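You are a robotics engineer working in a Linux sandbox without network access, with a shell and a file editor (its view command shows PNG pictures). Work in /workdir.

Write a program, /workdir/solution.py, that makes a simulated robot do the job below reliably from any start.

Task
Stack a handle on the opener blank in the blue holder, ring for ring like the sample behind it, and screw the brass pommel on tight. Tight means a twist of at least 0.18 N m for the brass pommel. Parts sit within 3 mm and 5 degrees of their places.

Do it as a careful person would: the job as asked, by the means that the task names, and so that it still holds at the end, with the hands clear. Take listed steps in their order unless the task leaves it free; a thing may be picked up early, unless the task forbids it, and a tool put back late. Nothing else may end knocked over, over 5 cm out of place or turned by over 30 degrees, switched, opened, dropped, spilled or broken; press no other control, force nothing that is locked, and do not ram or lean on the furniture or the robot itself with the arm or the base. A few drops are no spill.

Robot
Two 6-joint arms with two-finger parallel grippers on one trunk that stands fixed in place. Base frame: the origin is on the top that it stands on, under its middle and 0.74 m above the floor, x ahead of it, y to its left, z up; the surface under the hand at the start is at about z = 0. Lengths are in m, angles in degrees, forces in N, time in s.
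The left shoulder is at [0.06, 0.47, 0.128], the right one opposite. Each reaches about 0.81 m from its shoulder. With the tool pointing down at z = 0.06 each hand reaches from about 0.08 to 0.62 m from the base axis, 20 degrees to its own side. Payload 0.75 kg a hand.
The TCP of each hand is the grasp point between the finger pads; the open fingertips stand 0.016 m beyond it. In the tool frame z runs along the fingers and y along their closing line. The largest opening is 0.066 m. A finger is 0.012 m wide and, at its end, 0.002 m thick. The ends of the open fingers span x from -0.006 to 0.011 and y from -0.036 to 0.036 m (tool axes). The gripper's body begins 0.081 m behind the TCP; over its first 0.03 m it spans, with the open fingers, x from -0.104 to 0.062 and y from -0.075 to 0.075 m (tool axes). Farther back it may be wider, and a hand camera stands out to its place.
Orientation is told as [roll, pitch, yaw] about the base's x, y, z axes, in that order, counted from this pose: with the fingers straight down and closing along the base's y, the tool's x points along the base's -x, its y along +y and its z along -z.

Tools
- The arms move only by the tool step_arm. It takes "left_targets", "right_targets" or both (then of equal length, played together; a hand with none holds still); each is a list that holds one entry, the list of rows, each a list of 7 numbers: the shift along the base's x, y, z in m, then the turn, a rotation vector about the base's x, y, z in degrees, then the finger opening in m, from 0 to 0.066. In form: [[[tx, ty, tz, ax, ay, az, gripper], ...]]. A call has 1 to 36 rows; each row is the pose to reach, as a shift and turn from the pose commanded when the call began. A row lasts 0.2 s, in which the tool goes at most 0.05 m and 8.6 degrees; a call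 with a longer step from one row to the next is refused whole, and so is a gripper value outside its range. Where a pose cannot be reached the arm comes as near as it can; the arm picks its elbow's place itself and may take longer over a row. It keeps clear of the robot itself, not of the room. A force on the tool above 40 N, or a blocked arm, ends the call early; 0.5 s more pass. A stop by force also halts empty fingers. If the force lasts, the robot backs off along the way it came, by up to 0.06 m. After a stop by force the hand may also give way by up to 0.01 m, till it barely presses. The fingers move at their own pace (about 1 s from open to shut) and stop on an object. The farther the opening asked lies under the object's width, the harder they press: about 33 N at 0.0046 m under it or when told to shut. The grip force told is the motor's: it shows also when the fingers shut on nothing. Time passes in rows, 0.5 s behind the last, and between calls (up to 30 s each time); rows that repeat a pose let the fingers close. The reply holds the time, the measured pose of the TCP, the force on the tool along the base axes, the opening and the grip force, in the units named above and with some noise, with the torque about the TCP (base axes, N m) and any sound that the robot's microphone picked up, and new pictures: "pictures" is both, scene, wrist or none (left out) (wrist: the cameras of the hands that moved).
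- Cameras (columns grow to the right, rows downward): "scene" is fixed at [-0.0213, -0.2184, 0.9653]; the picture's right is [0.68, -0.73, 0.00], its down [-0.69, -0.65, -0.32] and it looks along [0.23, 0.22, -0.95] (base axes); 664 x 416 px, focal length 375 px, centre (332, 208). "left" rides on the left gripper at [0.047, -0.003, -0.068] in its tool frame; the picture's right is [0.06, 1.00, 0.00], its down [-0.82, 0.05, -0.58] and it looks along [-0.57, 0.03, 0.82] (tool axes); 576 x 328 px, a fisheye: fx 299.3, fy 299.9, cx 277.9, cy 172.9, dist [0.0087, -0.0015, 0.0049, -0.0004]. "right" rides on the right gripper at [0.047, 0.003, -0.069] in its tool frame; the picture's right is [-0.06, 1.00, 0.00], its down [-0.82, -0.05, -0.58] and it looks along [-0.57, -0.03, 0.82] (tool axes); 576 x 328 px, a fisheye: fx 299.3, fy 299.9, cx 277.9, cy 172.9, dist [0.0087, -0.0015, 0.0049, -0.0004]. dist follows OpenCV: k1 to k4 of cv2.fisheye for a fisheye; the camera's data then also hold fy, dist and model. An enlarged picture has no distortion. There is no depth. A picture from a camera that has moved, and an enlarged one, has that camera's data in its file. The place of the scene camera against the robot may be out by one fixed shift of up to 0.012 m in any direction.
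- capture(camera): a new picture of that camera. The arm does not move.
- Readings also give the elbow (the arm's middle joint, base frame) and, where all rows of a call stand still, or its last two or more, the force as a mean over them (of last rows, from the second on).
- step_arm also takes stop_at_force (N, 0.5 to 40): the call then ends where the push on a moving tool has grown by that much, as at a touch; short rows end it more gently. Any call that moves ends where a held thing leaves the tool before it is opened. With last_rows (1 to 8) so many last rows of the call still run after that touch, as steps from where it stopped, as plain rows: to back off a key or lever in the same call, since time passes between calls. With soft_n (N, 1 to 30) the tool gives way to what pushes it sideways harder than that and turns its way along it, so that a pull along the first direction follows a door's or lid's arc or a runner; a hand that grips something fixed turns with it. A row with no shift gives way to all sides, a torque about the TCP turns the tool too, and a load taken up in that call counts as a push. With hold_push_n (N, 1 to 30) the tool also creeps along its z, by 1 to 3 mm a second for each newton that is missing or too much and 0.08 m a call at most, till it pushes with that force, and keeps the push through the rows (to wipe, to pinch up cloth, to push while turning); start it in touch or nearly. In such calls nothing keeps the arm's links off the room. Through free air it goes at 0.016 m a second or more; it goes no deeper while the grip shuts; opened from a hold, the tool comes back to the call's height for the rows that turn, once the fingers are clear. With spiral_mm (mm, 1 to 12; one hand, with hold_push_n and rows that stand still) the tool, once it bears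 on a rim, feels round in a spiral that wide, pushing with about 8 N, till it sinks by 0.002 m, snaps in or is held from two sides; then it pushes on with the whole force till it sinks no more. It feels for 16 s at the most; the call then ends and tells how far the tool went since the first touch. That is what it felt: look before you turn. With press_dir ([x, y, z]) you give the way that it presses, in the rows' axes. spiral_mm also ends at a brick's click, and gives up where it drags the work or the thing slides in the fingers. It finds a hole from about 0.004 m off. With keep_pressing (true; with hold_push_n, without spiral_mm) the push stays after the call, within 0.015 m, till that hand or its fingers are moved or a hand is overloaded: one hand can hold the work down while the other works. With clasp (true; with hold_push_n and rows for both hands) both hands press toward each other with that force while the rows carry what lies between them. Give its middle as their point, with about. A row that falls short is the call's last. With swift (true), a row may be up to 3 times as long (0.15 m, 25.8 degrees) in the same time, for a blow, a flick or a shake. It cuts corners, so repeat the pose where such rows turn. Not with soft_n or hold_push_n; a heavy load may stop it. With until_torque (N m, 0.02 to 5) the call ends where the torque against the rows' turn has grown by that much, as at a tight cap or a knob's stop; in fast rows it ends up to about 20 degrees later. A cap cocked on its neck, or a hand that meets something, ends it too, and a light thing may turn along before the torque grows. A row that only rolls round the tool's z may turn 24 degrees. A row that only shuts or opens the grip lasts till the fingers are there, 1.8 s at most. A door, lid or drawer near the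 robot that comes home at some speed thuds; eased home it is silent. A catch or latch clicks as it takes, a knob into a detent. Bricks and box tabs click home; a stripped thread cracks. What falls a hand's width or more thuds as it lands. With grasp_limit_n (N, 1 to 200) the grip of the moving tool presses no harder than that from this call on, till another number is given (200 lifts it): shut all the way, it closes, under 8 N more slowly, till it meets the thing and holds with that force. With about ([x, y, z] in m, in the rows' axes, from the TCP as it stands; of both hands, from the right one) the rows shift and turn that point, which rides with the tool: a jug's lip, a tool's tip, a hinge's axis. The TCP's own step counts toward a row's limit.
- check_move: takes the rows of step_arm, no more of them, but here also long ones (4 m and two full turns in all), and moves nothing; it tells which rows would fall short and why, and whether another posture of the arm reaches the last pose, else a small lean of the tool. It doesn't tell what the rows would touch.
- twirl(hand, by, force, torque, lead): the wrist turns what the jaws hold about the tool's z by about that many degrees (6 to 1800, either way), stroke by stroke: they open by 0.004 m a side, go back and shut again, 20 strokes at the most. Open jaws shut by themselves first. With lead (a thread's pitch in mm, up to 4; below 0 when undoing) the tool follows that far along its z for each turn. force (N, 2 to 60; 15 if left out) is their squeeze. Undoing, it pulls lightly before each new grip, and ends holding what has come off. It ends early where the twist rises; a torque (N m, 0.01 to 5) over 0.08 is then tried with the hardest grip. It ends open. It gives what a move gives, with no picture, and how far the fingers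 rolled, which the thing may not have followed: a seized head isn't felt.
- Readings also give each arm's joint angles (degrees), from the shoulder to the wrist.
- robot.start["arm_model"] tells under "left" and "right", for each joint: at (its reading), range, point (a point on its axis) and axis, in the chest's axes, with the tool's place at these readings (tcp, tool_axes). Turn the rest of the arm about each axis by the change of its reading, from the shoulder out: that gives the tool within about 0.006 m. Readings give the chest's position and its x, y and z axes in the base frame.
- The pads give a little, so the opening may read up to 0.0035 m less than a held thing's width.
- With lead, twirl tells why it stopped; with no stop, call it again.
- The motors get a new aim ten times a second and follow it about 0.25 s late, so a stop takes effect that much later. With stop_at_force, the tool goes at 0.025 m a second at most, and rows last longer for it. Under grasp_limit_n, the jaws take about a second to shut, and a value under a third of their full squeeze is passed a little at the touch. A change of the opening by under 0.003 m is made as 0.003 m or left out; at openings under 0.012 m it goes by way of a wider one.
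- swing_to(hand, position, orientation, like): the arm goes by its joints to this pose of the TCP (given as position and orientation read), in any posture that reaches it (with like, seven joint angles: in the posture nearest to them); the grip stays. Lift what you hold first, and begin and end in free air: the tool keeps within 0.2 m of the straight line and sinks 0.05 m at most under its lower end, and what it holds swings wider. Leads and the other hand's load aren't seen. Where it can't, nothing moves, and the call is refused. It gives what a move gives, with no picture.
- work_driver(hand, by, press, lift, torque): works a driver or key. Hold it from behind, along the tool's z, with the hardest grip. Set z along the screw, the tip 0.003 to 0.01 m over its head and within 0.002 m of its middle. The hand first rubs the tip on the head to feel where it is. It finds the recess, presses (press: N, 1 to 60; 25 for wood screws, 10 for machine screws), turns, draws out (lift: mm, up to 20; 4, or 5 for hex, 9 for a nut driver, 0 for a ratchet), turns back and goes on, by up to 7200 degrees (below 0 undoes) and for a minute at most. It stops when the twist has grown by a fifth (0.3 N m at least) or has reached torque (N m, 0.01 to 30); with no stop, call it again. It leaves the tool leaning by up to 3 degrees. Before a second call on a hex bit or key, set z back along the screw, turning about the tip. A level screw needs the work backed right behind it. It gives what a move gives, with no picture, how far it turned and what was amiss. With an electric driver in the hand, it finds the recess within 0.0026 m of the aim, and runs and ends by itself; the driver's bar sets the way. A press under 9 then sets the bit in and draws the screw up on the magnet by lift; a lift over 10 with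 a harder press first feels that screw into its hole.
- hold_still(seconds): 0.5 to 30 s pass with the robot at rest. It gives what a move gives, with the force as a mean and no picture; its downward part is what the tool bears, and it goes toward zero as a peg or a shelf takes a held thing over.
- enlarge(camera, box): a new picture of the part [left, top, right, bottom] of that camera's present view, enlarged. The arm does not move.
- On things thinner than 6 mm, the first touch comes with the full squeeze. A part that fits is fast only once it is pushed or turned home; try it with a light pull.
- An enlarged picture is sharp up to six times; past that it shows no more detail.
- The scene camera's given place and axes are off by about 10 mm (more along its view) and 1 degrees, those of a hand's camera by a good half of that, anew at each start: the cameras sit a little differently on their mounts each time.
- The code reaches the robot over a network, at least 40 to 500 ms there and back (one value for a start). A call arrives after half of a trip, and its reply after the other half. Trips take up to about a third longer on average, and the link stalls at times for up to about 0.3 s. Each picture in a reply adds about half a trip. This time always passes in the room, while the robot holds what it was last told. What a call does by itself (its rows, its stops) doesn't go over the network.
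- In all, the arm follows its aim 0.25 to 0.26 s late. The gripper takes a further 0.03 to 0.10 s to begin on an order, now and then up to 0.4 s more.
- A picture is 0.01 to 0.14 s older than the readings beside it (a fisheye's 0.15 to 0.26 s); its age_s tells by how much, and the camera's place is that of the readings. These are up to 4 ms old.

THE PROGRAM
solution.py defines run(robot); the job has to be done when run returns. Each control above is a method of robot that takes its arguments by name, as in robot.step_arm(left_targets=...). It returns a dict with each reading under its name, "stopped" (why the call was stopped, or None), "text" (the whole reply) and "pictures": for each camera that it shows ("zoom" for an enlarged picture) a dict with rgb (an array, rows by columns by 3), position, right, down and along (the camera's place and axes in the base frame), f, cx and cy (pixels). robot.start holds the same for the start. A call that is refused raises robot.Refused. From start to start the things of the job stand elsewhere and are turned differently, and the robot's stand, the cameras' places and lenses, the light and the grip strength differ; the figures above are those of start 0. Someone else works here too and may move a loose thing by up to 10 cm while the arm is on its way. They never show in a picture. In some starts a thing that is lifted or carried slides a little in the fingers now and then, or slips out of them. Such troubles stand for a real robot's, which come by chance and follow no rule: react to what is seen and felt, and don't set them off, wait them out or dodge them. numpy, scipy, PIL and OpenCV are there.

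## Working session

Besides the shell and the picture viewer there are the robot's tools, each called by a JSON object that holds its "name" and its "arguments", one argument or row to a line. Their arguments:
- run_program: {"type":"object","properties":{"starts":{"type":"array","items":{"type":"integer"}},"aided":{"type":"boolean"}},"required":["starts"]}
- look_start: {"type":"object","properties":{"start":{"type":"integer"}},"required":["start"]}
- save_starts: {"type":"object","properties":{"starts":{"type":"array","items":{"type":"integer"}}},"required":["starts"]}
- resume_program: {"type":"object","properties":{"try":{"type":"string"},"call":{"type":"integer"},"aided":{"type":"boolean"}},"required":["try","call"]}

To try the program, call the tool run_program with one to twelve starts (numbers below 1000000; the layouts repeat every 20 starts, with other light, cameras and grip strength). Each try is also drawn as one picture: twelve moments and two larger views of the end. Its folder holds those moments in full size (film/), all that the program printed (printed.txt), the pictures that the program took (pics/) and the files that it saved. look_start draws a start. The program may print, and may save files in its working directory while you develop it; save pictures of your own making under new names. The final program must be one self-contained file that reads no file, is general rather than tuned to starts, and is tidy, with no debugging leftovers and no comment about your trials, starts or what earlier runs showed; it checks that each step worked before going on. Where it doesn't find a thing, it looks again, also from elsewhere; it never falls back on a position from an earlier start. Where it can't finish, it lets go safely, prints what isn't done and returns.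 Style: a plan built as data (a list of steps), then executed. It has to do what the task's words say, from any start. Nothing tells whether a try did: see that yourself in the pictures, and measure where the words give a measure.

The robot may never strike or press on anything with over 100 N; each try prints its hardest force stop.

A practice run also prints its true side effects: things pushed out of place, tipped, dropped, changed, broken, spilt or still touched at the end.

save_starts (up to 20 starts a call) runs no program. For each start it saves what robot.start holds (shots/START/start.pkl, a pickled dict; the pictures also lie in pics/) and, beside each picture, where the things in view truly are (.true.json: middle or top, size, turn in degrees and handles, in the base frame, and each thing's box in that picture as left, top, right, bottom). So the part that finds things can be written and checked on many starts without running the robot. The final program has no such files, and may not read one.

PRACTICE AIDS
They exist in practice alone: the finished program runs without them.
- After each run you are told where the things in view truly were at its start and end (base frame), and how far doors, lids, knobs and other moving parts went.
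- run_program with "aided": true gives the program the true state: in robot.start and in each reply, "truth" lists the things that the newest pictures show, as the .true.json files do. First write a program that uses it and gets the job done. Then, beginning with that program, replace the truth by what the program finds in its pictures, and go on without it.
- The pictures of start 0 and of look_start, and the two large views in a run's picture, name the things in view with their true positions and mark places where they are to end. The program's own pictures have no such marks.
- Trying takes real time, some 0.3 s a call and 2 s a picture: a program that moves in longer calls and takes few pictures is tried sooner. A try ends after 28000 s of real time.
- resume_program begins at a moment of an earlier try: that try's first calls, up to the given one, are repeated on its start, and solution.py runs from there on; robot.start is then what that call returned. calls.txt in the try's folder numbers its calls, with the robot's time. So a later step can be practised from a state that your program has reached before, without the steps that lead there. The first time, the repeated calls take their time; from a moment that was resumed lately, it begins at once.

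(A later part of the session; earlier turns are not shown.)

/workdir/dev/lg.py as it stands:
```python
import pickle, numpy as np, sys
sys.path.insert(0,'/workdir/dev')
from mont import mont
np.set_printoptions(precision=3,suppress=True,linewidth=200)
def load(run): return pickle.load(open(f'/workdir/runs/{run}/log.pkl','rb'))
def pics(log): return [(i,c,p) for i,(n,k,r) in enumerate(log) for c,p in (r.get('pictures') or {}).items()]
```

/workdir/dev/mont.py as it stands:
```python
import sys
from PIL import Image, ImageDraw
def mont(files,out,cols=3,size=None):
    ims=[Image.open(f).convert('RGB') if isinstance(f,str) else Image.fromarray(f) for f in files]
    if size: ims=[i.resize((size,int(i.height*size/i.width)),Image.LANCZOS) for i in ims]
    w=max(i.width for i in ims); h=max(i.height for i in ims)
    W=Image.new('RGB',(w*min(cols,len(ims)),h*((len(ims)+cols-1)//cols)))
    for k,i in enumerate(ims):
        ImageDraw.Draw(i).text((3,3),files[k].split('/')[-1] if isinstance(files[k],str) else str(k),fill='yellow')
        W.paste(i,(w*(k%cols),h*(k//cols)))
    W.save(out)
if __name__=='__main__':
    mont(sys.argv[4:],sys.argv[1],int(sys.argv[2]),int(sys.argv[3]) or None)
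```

View /workdir/start0/pics/000_scene.png

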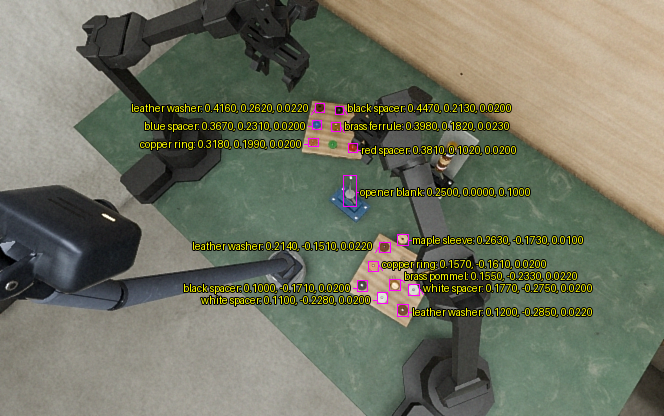

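View /workdir/tmp/sheet0.png

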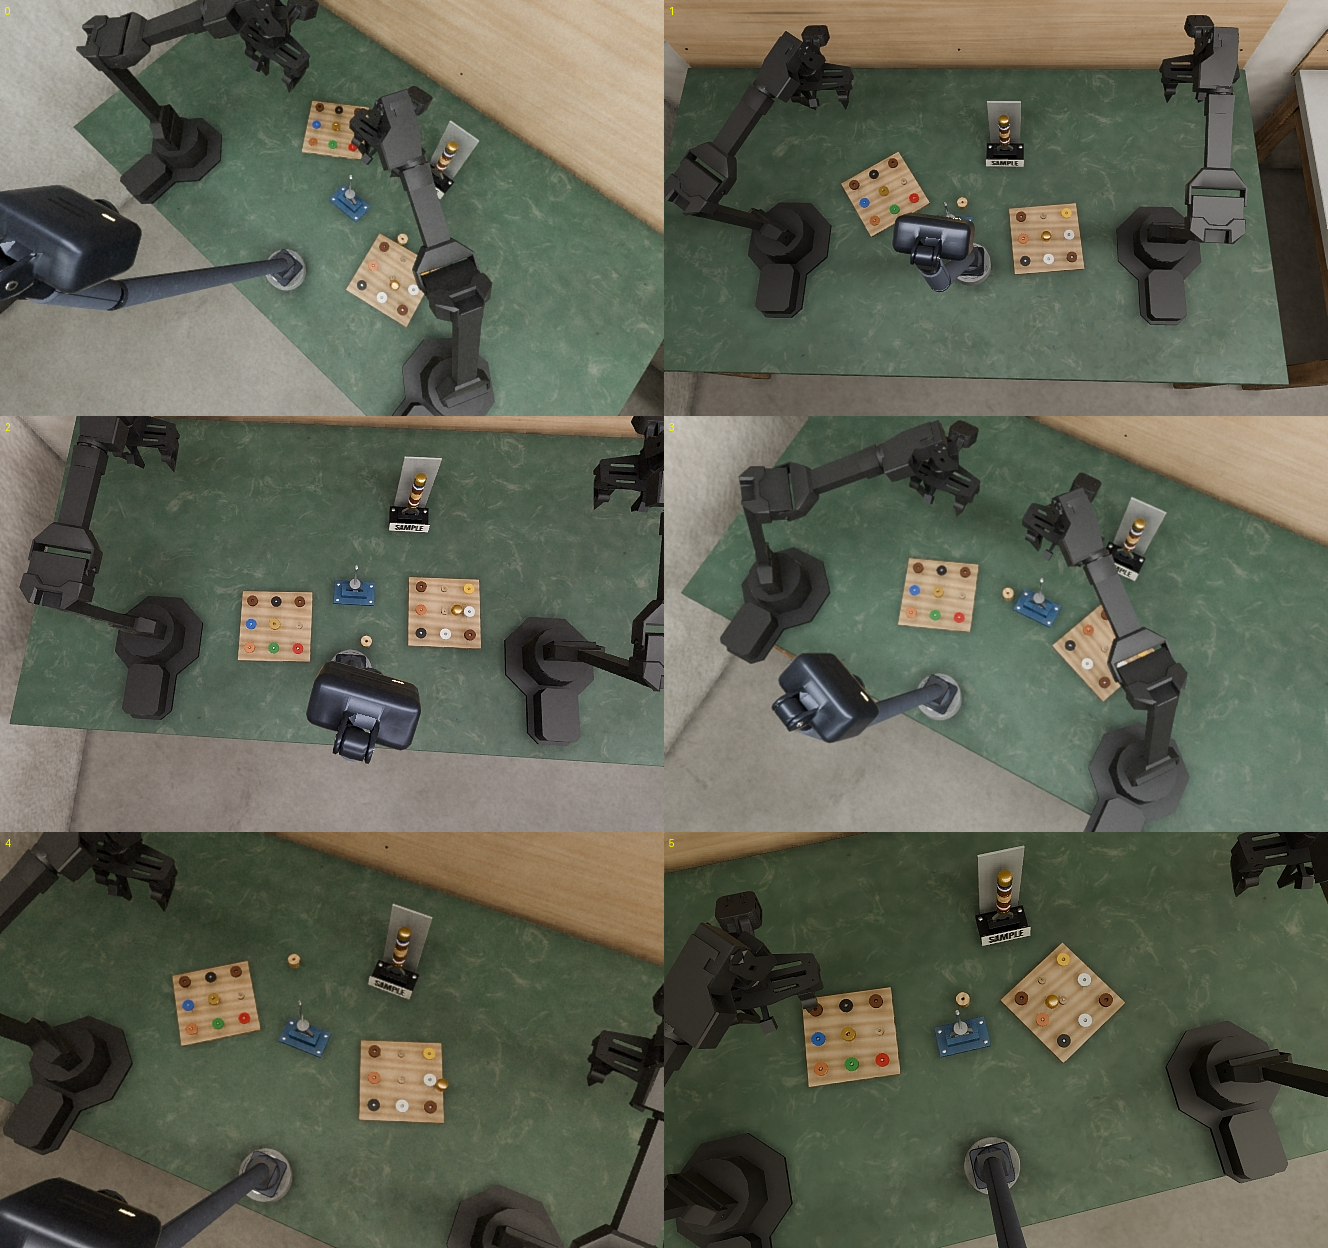

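```bash
cd /workdir; cat dev/cal2.py dev/geo2.py dev/cal1.py; ls shots/0 shots/0/pics; cat shots/0/pics/*scene.true.json | python3 -c "
import json,sys
d=json.load(sys.stdin)
d=d if isinstance(d,list) else d.get('things',d)
for t in d: print(t)
" | cut -c1-260
```

```text
from lg import *
from core1 import *
from vis1 import View
from scipy.optimize import least_squares
def grav(a,q):
    R=np.eye(3); t=np.zeros(3); A=[];P=[]
    for ax,p,r in zip(a.ax,a.pt,turn(a.ax*(q-a.at)[:,None])):
        A.append(R@ax);P.append(R@p+t); t=t+R@(p-r@p); R=R@r
    tcp=R@a.p0+t; P=np.array(P);A=np.array(A)
    C=[(P[1]*.35+P[2]*.65,.8,1),(P[2]*.4+P[3]*.6,.35,2),(P[3]*.1+P[4]*.9,.4,3),(P[4]*.6+tcp*.4,.8,5)]
    tau=np.zeros(6)
    for c,m,j in C:
        for i in range(j+1): tau[i]+=A[i]@np.cross(c-P[i],[0,0,-9.81*m])
    return tau
for run in ['005_start0','005_start3']:
  log=load(run); out=pickle.load(open(f'/workdir/tmp/cal_{run}.pkl','rb'))
  for h in('left','right'):
    a=Arm(None,h,log[0][2]); D=[]
    for i,c,pose,good,H in out:
        if c!=h: continue
        r=log[i][2]; q=a.read(r); v=View(r['pictures'][h]); p,R=a.fk(q); qp=a.read(log[i-1][2])
        D.append((q,R.T@(v.p-p),R.T@v.R,pose,np.sign(q-qp),grav(a,q),H))
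    mp=np.mean([d[1] for d in D],0); mR=D[0][2]
    def res(x,mode):
        E=[]
        for q,_,_,pose,sg,tau,H in D:
            qq=q+x[:6]
            if mode>=1: qq=qq+x[12:18]*tau
            if mode>=2: qq=qq-x[18:24]*sg
            p,R=a.fk(qq); pc=p+R@(mp+x[6:9]); Rc=R@turn(x[9:12])@mR
            E.append(np.r_[(pc-pose[0])/.0005,turn_of(Rc@pose[1].T)/np.radians(.1)])
        return np.r_[np.ravel(E),x[:6]/.04,x[6:9]/.005,x[9:12]/.012,x[12:18]/.02,x[18:]/.005]
    for mode in range(3):
        s=least_squares(res,np.zeros(24),args=(mode,)); E=s.fun[:6*len(D)].reshape(-1,6)
        print(run,h,mode,'rms mm',np.sqrt((E[:,:3]**2).mean(0))*.5,'deg',np.sqrt((E[:,3:]**2).mean(0))*.1)
        if 1: print('    off',np.degrees(s.x[:6]).round(2),'mount',(s.x[6:9]*1000).round(1),np.degrees(s.x[9:12]).round(2),'flex',np.degrees(s.x[12:18]).round(2),'bl',np.degrees(s.x[18:]).round(2))
print(mp,mR,D[0][5],D[-3][5])
from lg import *
from vis2 import *
from scipy.optimize import least_squares
def mount(sg):
    a=np.radians(35); R=np.array([[0,1,0],[-np.cos(a),0,-np.sin(a)],[-np.sin(a),0,np.cos(a)]]).T
    return R
def fingers(m,gap):
    A=np.array([m[0],m[1],m[2]]);B=np.array([m[3],0,m[4]]); L=[]
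    for s in(-1,1):
        f=lambda p:np.array([p[0],s*(gap/2+p[1]),p[2]])
        L+=[line(f(A),f(A+[m[5],m[6],-.03]),24),line(f([m[0],0,m[2]]),f(B),12),line(f(B),f(B+[m[7],0,-.03]),24)]
    return join(L)
from core1 import rpy
D=[]
for run,idx in [('003_start0',[1,3]),('006_start0',[1,7,9])]:
    log=load(run); P=pics(log)
    for i in idx:
        j,c,p=(P[3+i]); k=j
        while 'right_position' not in log[k][2]: k-=1
        D.append((View(p),log[k][2]['right_finger_gap']))
st=pickle.load(open('/workdir/shots/0/start.pkl','rb')); v=View(st['pictures']['right']); Rt=rpy(st['right_orientation'])
Rm=Rt.T@v.R; pm=Rt.T@(v.p-st['right_position']); print(pm,Rm)
pm=pm+[-.0006,-.0035,.001]
x=np.r_[.006,.002,.016,-.006,.016,.008,.008,-.008,0,0]
def pose(x): return pm+[0,x[8],0],turn([0,0,x[9]])@Rm
for reach in (30,30,20,20,10,10,5,5,3,3):
    O=[]
    for v,g in D:
        X,T=fingers(x,g); uv,n=normals(v,X,T,pose(x)); d,w=edges(v,uv,n,reach); O.append((uv+n*d[:,None],n,w))
    f=lambda y:np.concatenate([((v.project(fingers(y,g)[0],pose(y))-o[0])*o[1]).sum(1)*o[2] for (v,g),o in zip(D,O)]+[(y-x)*100])
    s=least_squares(f,x,loss='soft_l1',f_scale=reach/8,x_scale=.001); x=s.x
print(x*1000,np.median(np.abs(s.fun[s.fun!=0])))
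mont([draw(v,v.project(fingers(x,g)[0],pose(x)),(0,255,255)) for v,g in D],'../tmp/a.png',3)
from lg import *
from vis1 import *
def world(log):
    T={}
    for n,k,r in log:
        for t in r.get('truth',[]): T[(t['name'],tuple(t['centre']))]=t
    T=list(T.values()); rings=[]; boards=[]
    for b in [t for t in T if 'board' in t['name']]:
        c=np.array(b['centre'][:2]); a=np.radians(b['yaw']); Rz=np.array([[np.cos(a),-np.sin(a)],[np.sin(a),np.cos(a)]])
        M=[t for t in T if t['foot_top_z'][0]==0.017 and 'pommel' not in t['name'] and np.linalg.norm(t['centre'][:2]-c)<.09]
        P=np.array([t['centre'][:2] for t in M]); G=np.round((P-c)@Rz/.058)*.058
        z=(P-P.mean(0))@[1,1j]; g=(G-G.mean(0))@[1,1j]; a=np.angle((z*g.conj()).sum()); Rz=np.array([[np.cos(a),-np.sin(a)],[np.sin(a),np.cos(a)]]); c=P.mean(0)-Rz@G.mean(0)
        rings+=[(c+Rz@g,t['size'][2],t['name']) for g,t in zip(G,M)]; boards.append((c,Rz))
    bl=[np.array(t['centre'][:2]) for t in T if 'blank' in t['name']][0]
    def model(eye):
        L=[]
        for c,h,n in rings:
            L+=[circle(np.r_[c,.017+h],.0128,32,False,eye),circle(np.r_[c,.017],.0128,32,True,eye)]
        for c,Rz in boards:
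            for k in range(4):
                u=Rz@[np.cos(k*np.pi/2),np.sin(k*np.pi/2)]; w=np.array([-u[1],u[0]])
                z=0 if (eye[:2]-c)@u>.087 else .009
                L.append(line([*(c+.087*(u-w)),z],[*(c+.087*(u+w)),z],25))
        L+=[sides(np.r_[bl,0],.003,.085,.18,eye,20),circle(np.r_[bl,.075],.0125,24)]
        return join(L)
    return model
if __name__=='__main__':
  for run in sys.argv[1:]:
    log=load(run); model=world(log); out=[]; ims=[]
    for i,c,pic in pics(log)[3:]:
        v=View(pic); best=None
        mask=cv2.dilate(cv2.morphologyEx((v.rgb.max(2)<50).astype(np.uint8),cv2.MORPH_OPEN,np.ones((15,15))),np.ones((9,9))).astype(np.float32)
        for dz in(-.012,0,.012):
          for roll in(-3,0,3):
            pose=(v.p+v.R[:,2]*dz,v.R@turn([0,0,np.radians(roll)]))
            uv,n=normals(v,*model(pose[0]),pose); sh,sc=coarse(v,uv,n,45,2)
            if best is None or sc>best[0]: best=(sc,(pose[0],pose[1]@turn([sh[1]/300,-sh[0]/300,0])))
        pose,H,(uv,n,r,w)=fit_cam(v,model,best[1],(10,10,8,8,6,6,4,4,3,3,2,2,2,2),mask)
        good=((np.abs(r)<.5)&(w>0)).sum()/max(1,(w>0).sum())
        print(i,c,'%.2f'%good,np.round((pose[0]-v.p)*1000,1),np.round(np.degrees(turn_of(pose[1]@v.R.T)),2),'cam',np.round(np.degrees(turn_of(v.R.T@pose[1])),2),log[i][2][c+'_joint angles'])
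        out.append((i,c,pose,good,H)); ims.append(draw(v,uv[w>0]))
    pickle.dump(out,open(f'/workdir/tmp/cal_{run}.pkl','wb')); mont(ims[::3],'/workdir/tmp/a.png',3)
shots/0:
pics
start.pkl

shots/0/pics:
000_left.json
000_left.png
000_left.true.json
000_right.json
000_right.png
000_right.true.json
000_scene.json
000_scene.png
000_scene.true.json
{'name': 'brass ferrule', 'centre': [0.398, 0.182, 0.023], 'size': [0.026, 0.026, 0.011], 'yaw': -57.0, 'tilt': 0, 'foot_top_z': [0.017, 0.028], 'box': [331, 122, 340, 131]}
{'name': 'black spacer', 'centre': [0.1, -0.171, 0.02], 'size': [0.026, 0.026, 0.005], 'yaw': -80.0, 'tilt': 0, 'foot_top_z': [0.017, 0.022], 'box': [357, 280, 367, 291]}
{'name': 'red spacer', 'centre': [0.381, 0.102, 0.02], 'size': [0.026, 0.026, 0.005], 'yaw': -57.0, 'tilt': 0, 'foot_top_z': [0.017, 0.022], 'box': [348, 143, 357, 152]}
{'name': 'white spacer', 'centre': [0.177, -0.275, 0.02], 'size': [0.026, 0.026, 0.005], 'yaw': -80.0, 'tilt': 0, 'foot_top_z': [0.017, 0.022], 'box': [408, 284, 419, 295]}
{'name': 'leather washer', 'centre': [0.416, 0.262, 0.022], 'size': [0.026, 0.026, 0.009], 'yaw': -57.0, 'tilt': 0, 'foot_top_z': [0.017, 0.026], 'box': [315, 103, 324, 112]}
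{'name': 'leather washer', 'centre': [0.12, -0.285, 0.022], 'size': [0.026, 0.026, 0.009], 'yaw': -80.0, 'tilt': 0, 'foot_top_z': [0.017, 0.026], 'box': [397, 304, 408, 316]}
{'name': 'copper ring', 'centre': [0.318, 0.199, 0.02], 'size': [0.026, 0.026, 0.005], 'yaw': -57.0, 'tilt': 0, 'foot_top_z': [0.017, 0.022], 'box': [308, 138, 318, 146]}
{'name': 'maple sleeve', 'centre': [0.263, -0.173, 0.01], 'size': [0.026, 0.026, 0.02], 'yaw': 101.0, 'tilt': 0, 'foot_top_z': [0.0, 0.02], 'box': [397, 234, 408, 245]}
{'name': 'copper ring', 'centre': [0.157, -0.161, 0.02], 'size': [0.026, 0.026, 0.005], 'yaw': -80.0, 'tilt': 0, 'foot_top_z': [0.017, 0.022], 'box': [368, 261, 378, 271]}
{'name': 'leather washer', 'centre': [0.478, 0.164, 0.022], 'size': [0.026, 0.026, 0.009], 'yaw': -57.0, 'tilt': 0, 'foot_top_z': [0.017, 0.026]}
{'name': 'leather washer', 'centre': [0.214, -0.151, 0.022], 'size': [0.026, 0.026, 0.009], 'yaw': -80.0, 'tilt': 0, 'foot_top_z': [0.017, 0.026], 'box': [379, 242, 390, 252]}
{'name': 'white spacer', 'centre': [0.11, -0.228, 0.02], 'size': [0.026, 0.026, 0.005], 'yaw': -80.0, 'tilt': 0, 'foot_top_z': [0.017, 0.022], 'box': [377, 292, 387, 303]}
{'name': 'blue spacer', 'centre': [0.367, 0.231, 0.02], 'size': [0.026, 0.026, 0.005], 'yaw': -57.0, 'tilt': 0, 'foot_top_z': [0.017, 0.022], 'box': [312, 120, 321, 129]}
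{'name': 'black spacer', 'centre': [0.447, 0.213, 0.02], 'size': [0.026, 0.026, 0.005], 'yaw': -57.0, 'tilt': 0, 'foot_top_z': [0.017, 0.022], 'box': [335, 106, 343, 114]}
{'name': 'brass pommel', 'centre': [0.155, -0.233, 0.022], 'size': [0.026, 0.026, 0.018], 'yaw': 95.0, 'tilt': 23, 'foot_top_z': [0.006, 0.037], 'box': [389, 279, 400, 290]}
{'name': 'opener blank', 'centre': [0.25, 0.0, 0.1], 'size': [0.042, 0.025, 0.183], 'yaw': -90.0, 'tilt': 0, 'foot_top_z': [0.008, 0.192], 'box': [343, 175, 356, 206]}
```

View /workdir/tmp/sheet6.png

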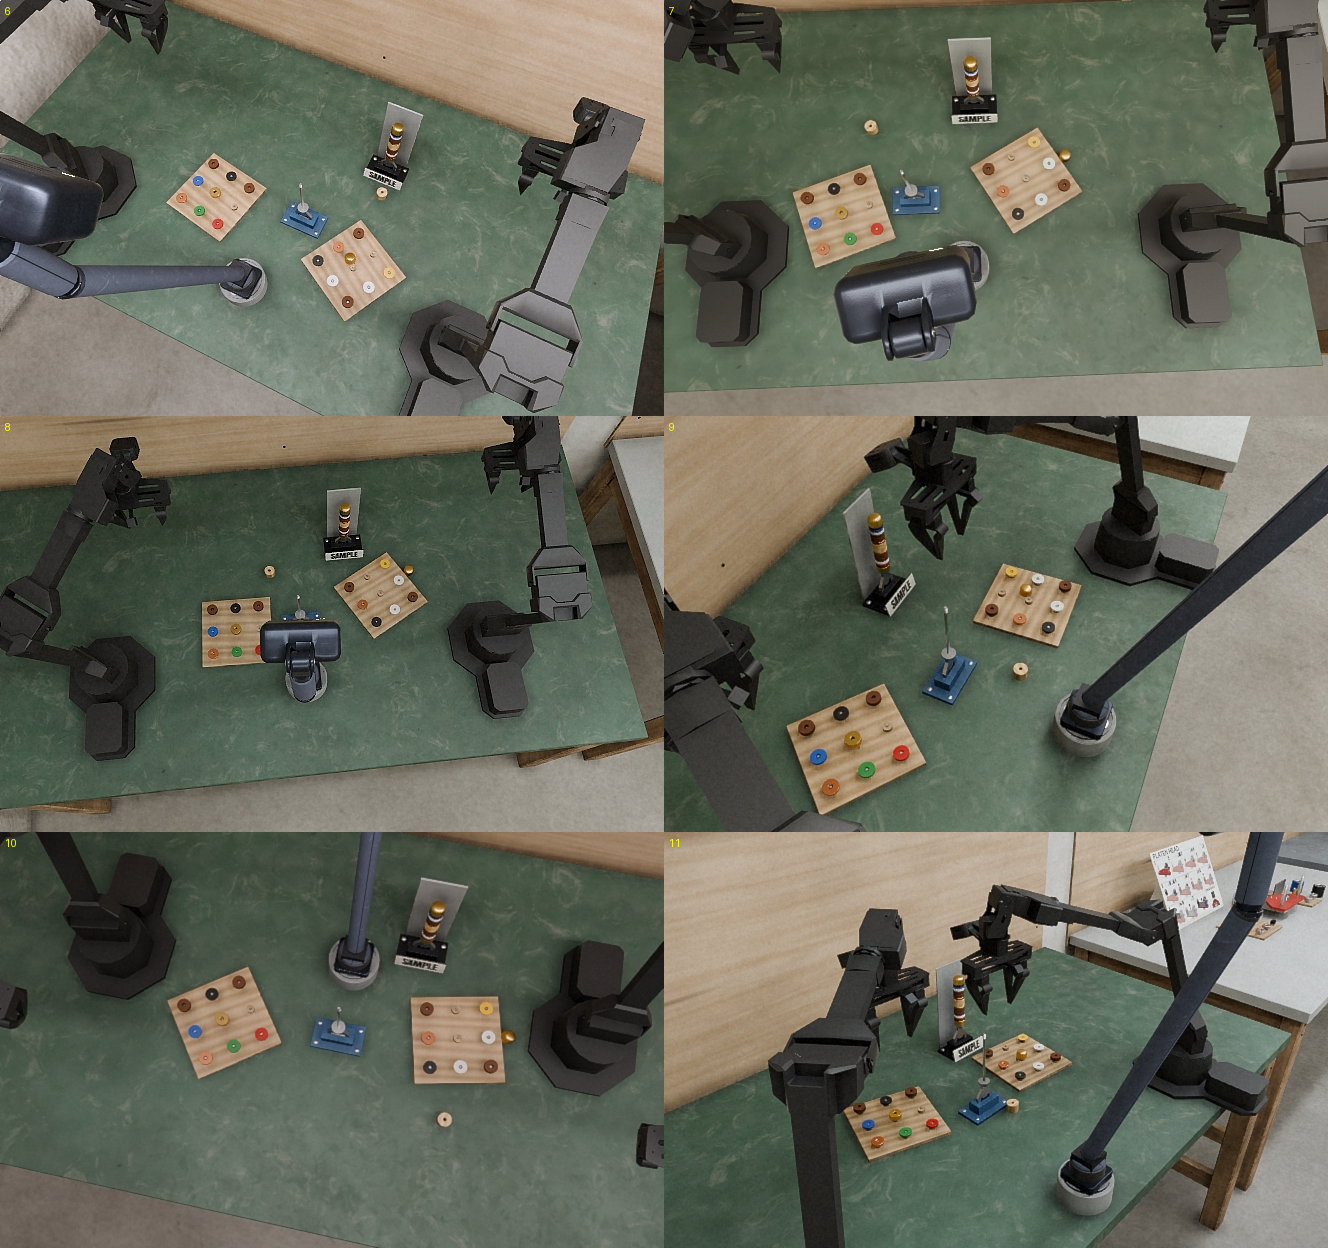

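View /workdir/tmp/sheet12.png

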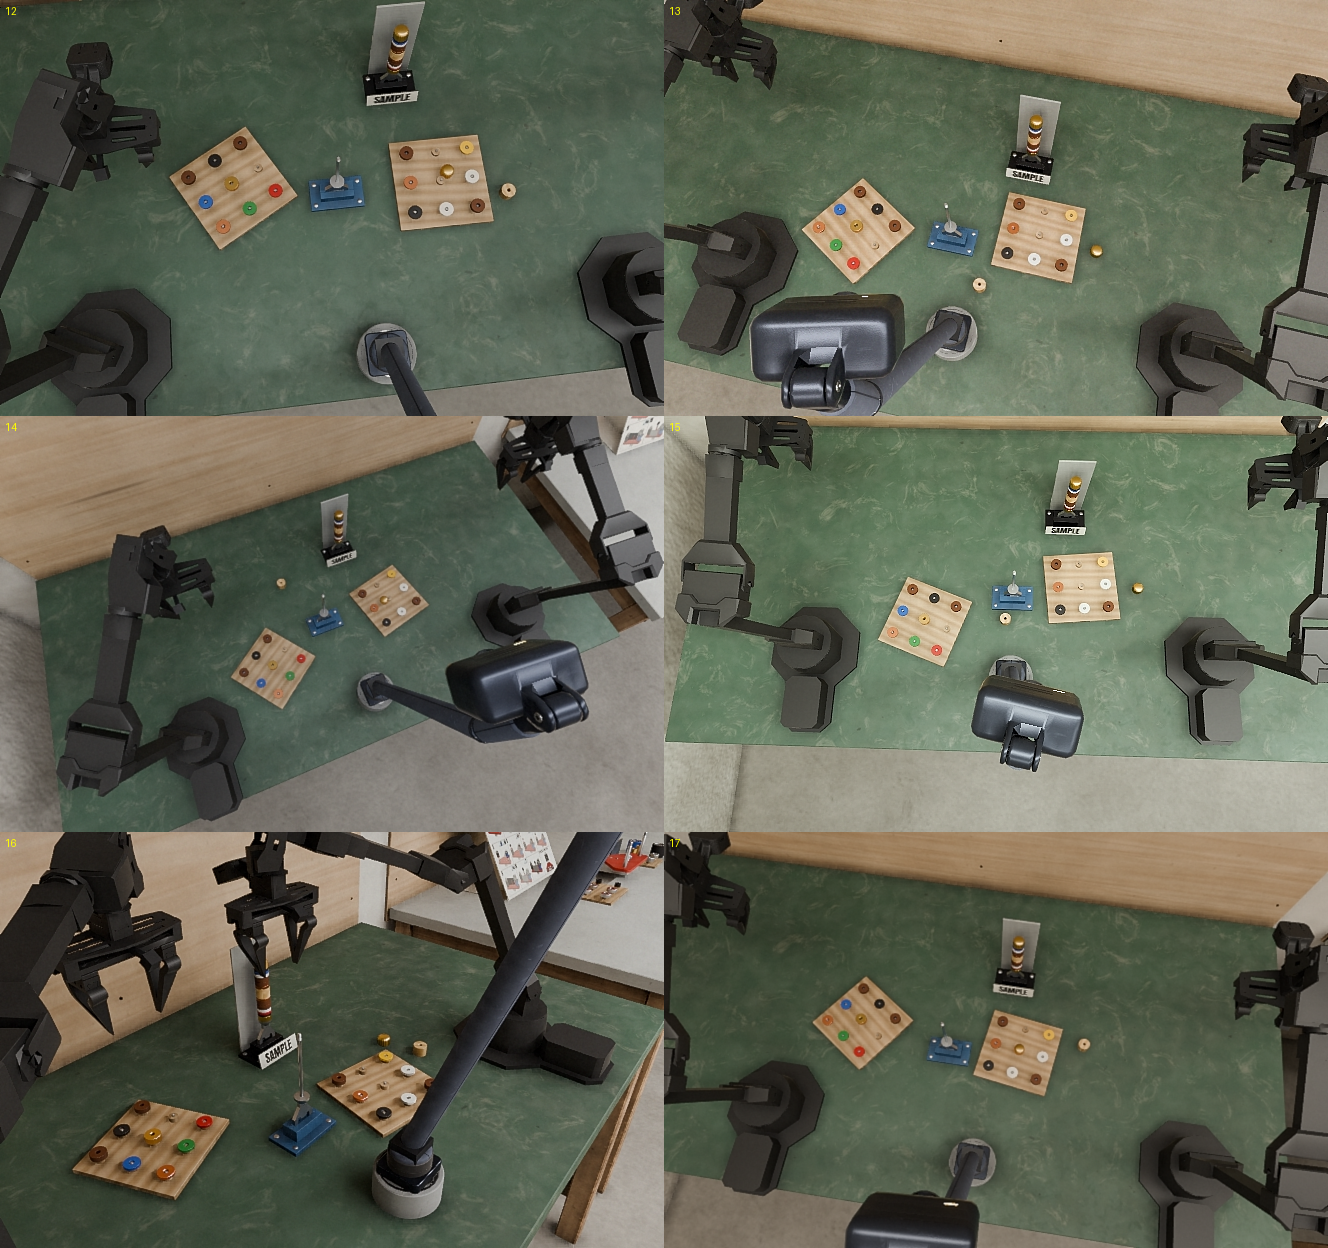

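```bash
cd /workdir; python3 dev/mont.py tmp/a.png 4 400 $(ls runs/006_start0/pics/*zoom*.png); ls runs/006_start0/pics runs/003_start0/pics; python3 - <<'E'
import json,glob,pickle,numpy as np
for s in range(20):
    T={}
    for f in glob.glob(f'shots/{s}/pics/*.true.json'):
        d=json.load(open(f)); d=d if isinstance(d,list) else d.get('things',d)
        for t in d: T[(t['name'],tuple(t['centre']))]=t
    st=pickle.load(open(f'shots/{s}/start.pkl','rb'))
    g=lambda n:[(t['centre'],t['tilt']) for t in T.values() if n in t['name']]
    print(s,'blank',g('blank'),'maple',g('maple'),'pom',g('pommel'),'fer',g('ferr'),'L',st['left_position'],'R',st['right_position'])
E
```

```text
runs/003_start0/pics:
000_left.json
000_left.png
000_right.json
000_right.png
000_scene.json
000_scene.png
001_right.json
001_right.png
002_zoom.json
002_zoom.png
003_right.json
003_right.png
004_zoom.json
004_zoom.png
007_right.json
007_right.png
008_zoom.json
008_zoom.png
010_right.json
010_right.png
012_zoom.json
012_zoom.png
013_zoom.json
013_zoom.png
014_zoom.json
014_zoom.png
015_zoom.json
015_zoom.png

runs/006_start0/pics:
000_left.json
000_left.png
000_right.json
000_right.png
000_scene.json
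000_scene.png
006_zoom.json
006_zoom.png
014_zoom.json
014_zoom.png
016_zoom.json
016_zoom.png
028_zoom.json
028_zoom.png
037_zoom.json
037_zoom.png
039_zoom.json
039_zoom.png
042_zoom.json
042_zoom.png
044_zoom.json
044_zoom.png
056_zoom.json
056_zoom.png
065_zoom.json
065_zoom.png
068_zoom.json
068_zoom.png
074_zoom.json
074_zoom.png
083_zoom.json
083_zoom.png
085_zoom.json
085_zoom.png
0 blank [([0.25, 0.0, 0.1], 0)] maple [([0.263, -0.173, 0.01], 0)] pom [([0.155, -0.233, 0.022], 23)] fer [([0.398, 0.182, 0.023], 0)] L [0.2752, 0.2237, 0.3262] R [0.287, -0.0445, 0.2694]
1 blank [] maple [([0.165, 0.028, 0.01], 0)] pom [([0.075, -0.188, 0.026], 0)] fer [([0.192, 0.234, 0.023], 0)] L [0.29, 0.3022, 0.3101] R [0.3001, -0.4702, 0.326]
2 blank [] maple [([0.077, -0.035, 0.01], 0)] pom [([0.167, -0.251, 0.018], 0)] fer [([0.105, 0.188, 0.023], 0)] L [0.3735, 0.4239, 0.2717] R [0.3004, -0.4697, 0.3262]
3 blank [([0.3, -0.1, 0.1], 0)] maple [([0.297, -0.022, 0.01], 0)] pom [([0.254, -0.387, 0.009], 0)] fer [([0.221, 0.128, 0.023], 0)] L [0.3269, 0.1364, 0.2701] R [0.3359, -0.1129, 0.2694]
4 blank [] maple [([0.46, 0.147, 0.01], 0)] pom [([0.308, -0.259, 0.018], 0)] fer [([0.299, 0.268, 0.023], 0)] L [0.3327, 0.3465, 0.3109] R [0.3007, -0.4701, 0.3263]
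5 blank [] maple [([0.32, -0.017, 0.01], 0)] pom [([0.276, -0.185, 0.018], 0)] fer [([0.3, 0.21, 0.023], 0)] L [0.272, 0.2271, 0.3072] R [0.3006, -0.4703, 0.3263]
6 blank [] maple [([0.342, -0.193, 0.01], 0)] pom [([0.153, -0.191, 0.022], 20)] fer [([0.165, 0.173, 0.023], 0)] L [0.2765, 0.314, 0.3544] R [0.3001, -0.4701, 0.3262]
7 blank [([0.15, 0.1, 0.1], 0)] maple [([0.319, 0.198, 0.01], 0)] pom [([0.237, -0.223, 0.009], 0)] fer [([0.123, 0.253, 0.023], 0)] L [0.2859, 0.3053, 0.3473] R [0.3, -0.4702, 0.326]
8 blank [] maple [([0.302, 0.069, 0.01], 0)] pom [([0.27, -0.293, 0.009], 0)] fer [([0.147, 0.163, 0.023], 0)] L [0.2899, 0.3022, 0.3342] R [0.3007, -0.47, 0.3261]
9 blank [([0.25, 0.0, 0.1], 0)] maple [([0.139, -0.061, 0.01], 0)] pom [([0.206, -0.249, 0.018], 0)] fer [([0.328, 0.186, 0.023], 0)] L [0.354, 0.3285, 0.2714] R [0.2835, -0.0638, 0.2695]
10 blank [] maple [([0.269, 0.228, 0.01], 0)] pom [([0.084, 0.325, 0.013], 24)] fer [([0.167, -0.227, 0.023], 0)] L [0.3002, 0.4701, 0.3263] R [0.3011, -0.4373, 0.3648]
11 blank [([0.3, -0.05, 0.1], 0)] maple [([0.254, -0.091, 0.01], 0)] pom [([0.36, -0.243, 0.026], 0)] fer [([0.4, 0.111, 0.023], 0)] L [0.3187, 0.1543, 0.2712] R [0.2821, -0.0688, 0.2698]
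12 blank [] maple [([0.267, -0.269, 0.01], 0)] pom [([0.317, -0.161, 0.018], 0)] fer [([0.334, 0.242, 0.023], 0)] L [0.2978, 0.3603, 0.2719] R [0.3006, -0.4697, 0.3262]
13 blank [] maple [([0.11, -0.03, 0.01], 0)] pom [([0.237, -0.257, 0.009], 0)] fer [([0.177, 0.257, 0.023], 0)] L [0.3384, 0.4528, 0.2724] R [0.3001, -0.4701, 0.326]
14 blank [] maple [([0.418, 0.128, 0.01], 0)] pom [([0.243, -0.141, 0.022], 24)] fer [([0.176, 0.236, 0.023], 0)] L [0.2582, 0.3292, 0.3383] R [0.3005, -0.47, 0.326]
15 blank [] maple [([0.144, 0.016, 0.01], 0)] pom [([0.232, -0.308, 0.009], 0)] fer [([0.136, 0.211, 0.023], 0)] L [0.3677, 0.441, 0.3198] R [0.3006, -0.4701, 0.3266]
16 blank [([0.2, 0.0, 0.1], 0)] maple [([0.174, -0.315, 0.01], 0)] pom [([0.249, -0.3, 0.009], 0)] fer [([0.359, 0.173, 0.023], 0)] L [0.2849, 0.2111, 0.2929] R [0.2858, -0.0504, 0.2694]
17 blank [] maple [([0.313, -0.218, 0.01], 0)] pom [([0.274, -0.065, 0.026], 0)] fer [([0.293, 0.323, 0.023], 0)] L [0.3213, 0.4979, 0.3477] R [0.3005, -0.4696, 0.3261]
18 blank [] maple [([0.122, -0.092, 0.01], 0)] pom [([0.241, -0.242, 0.018], 0)] fer [([0.114, 0.21, 0.023], 0)] L [0.3956, 0.4389, 0.2713] R [0.3004, -0.4698, 0.3261]
19 blank [] maple [([0.386, -0.015, 0.01], 0)] pom [([0.158, -0.175, 0.018], 0)] fer [([0.11, 0.187, 0.023], 0)] L [0.2761, 0.3624, 0.3307] R [0.3008, -0.4701, 0.3264]
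```

View /workdir/tmp/a.png

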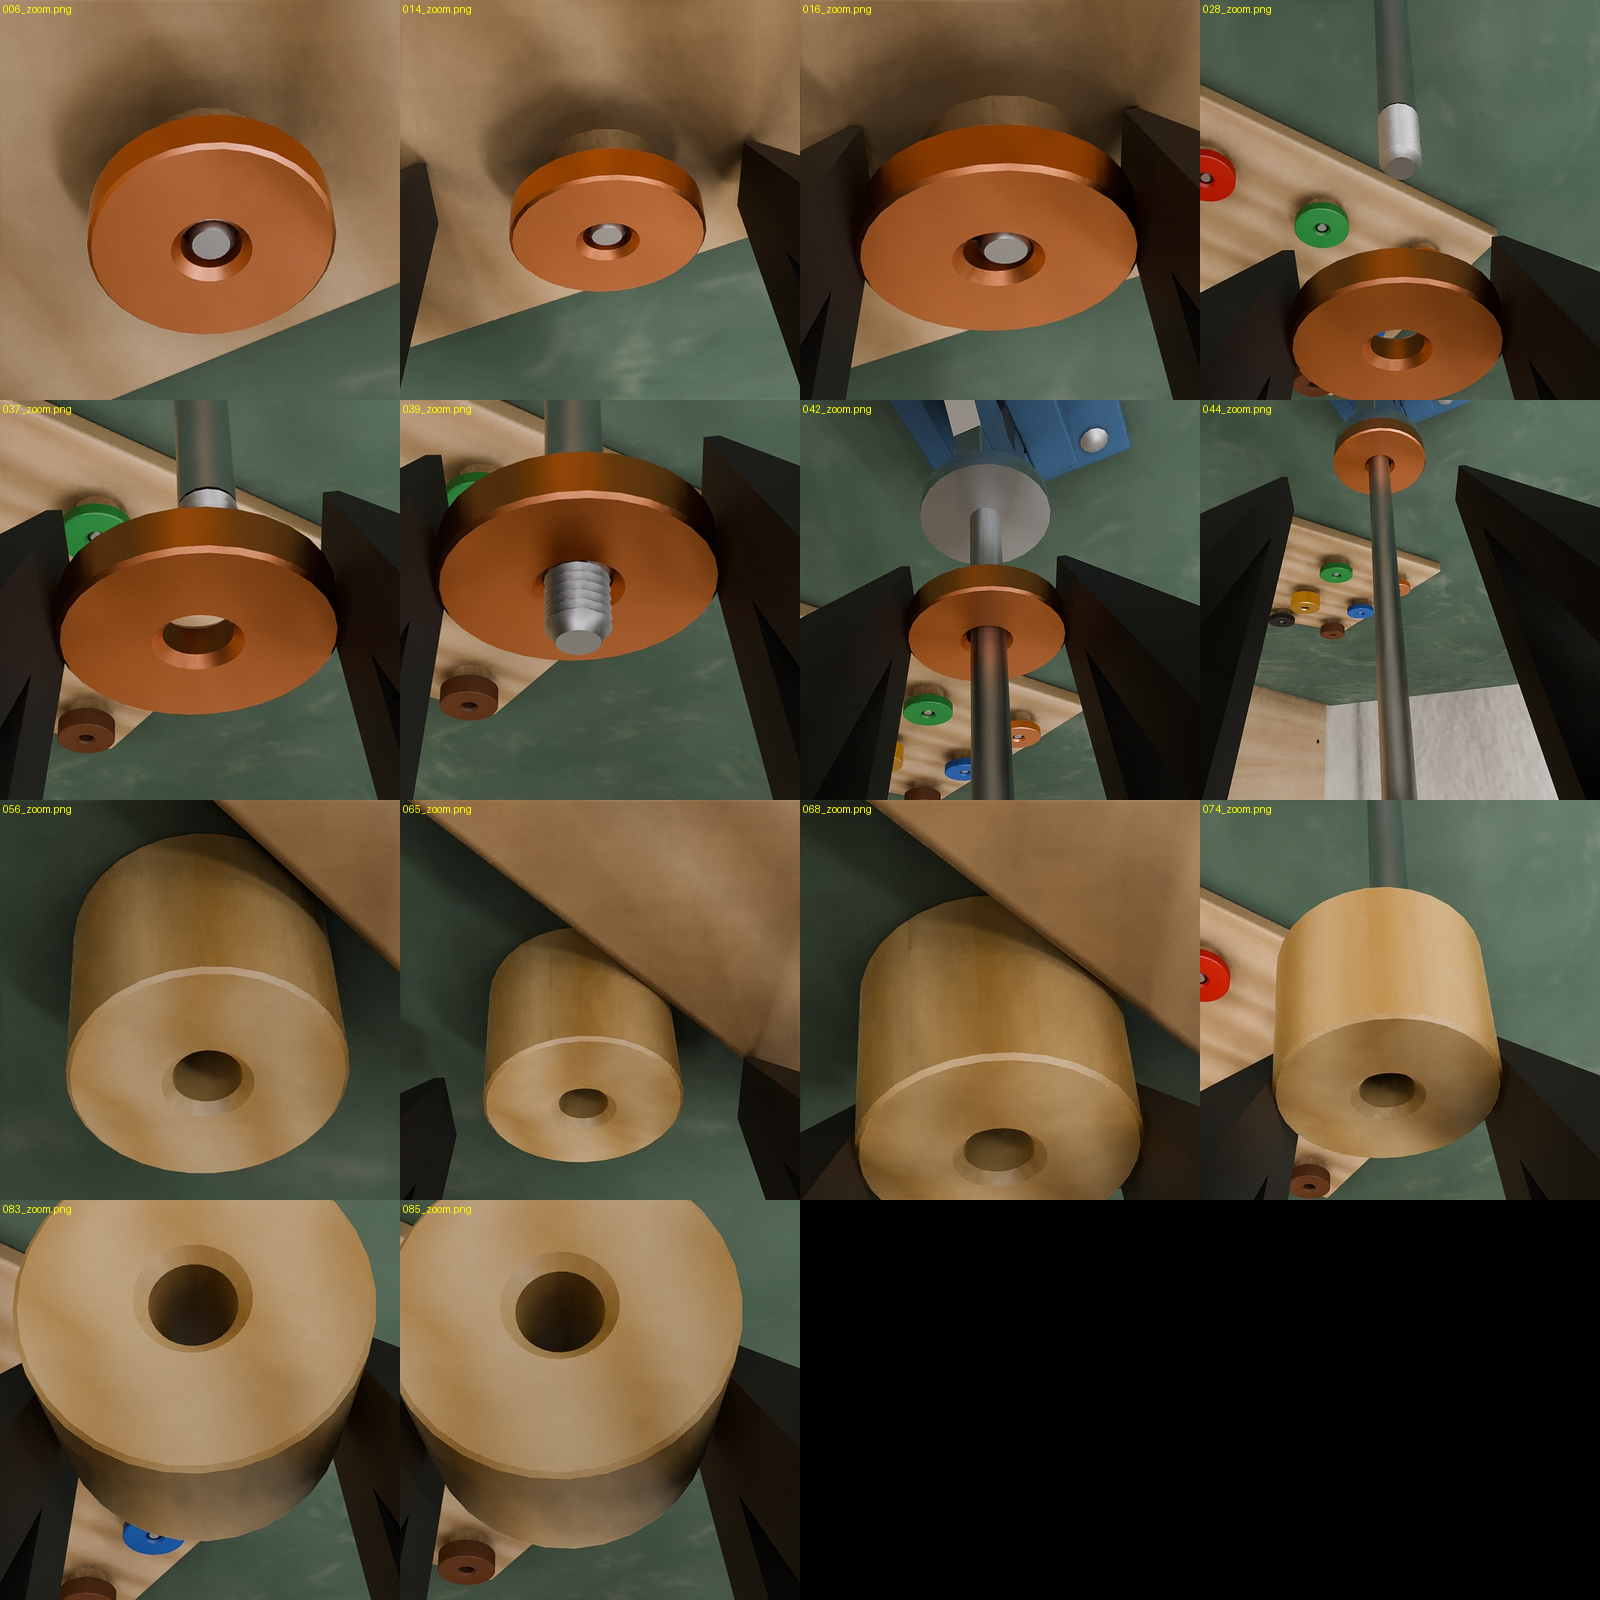

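```bash
cd /workdir; python3 dev/mont.py tmp/b.png 3 520 $(ls runs/003_start0/pics/0{01,02,03,04,07,08,10,12,13,14,15}*.png)
```

```text
(no output)
```

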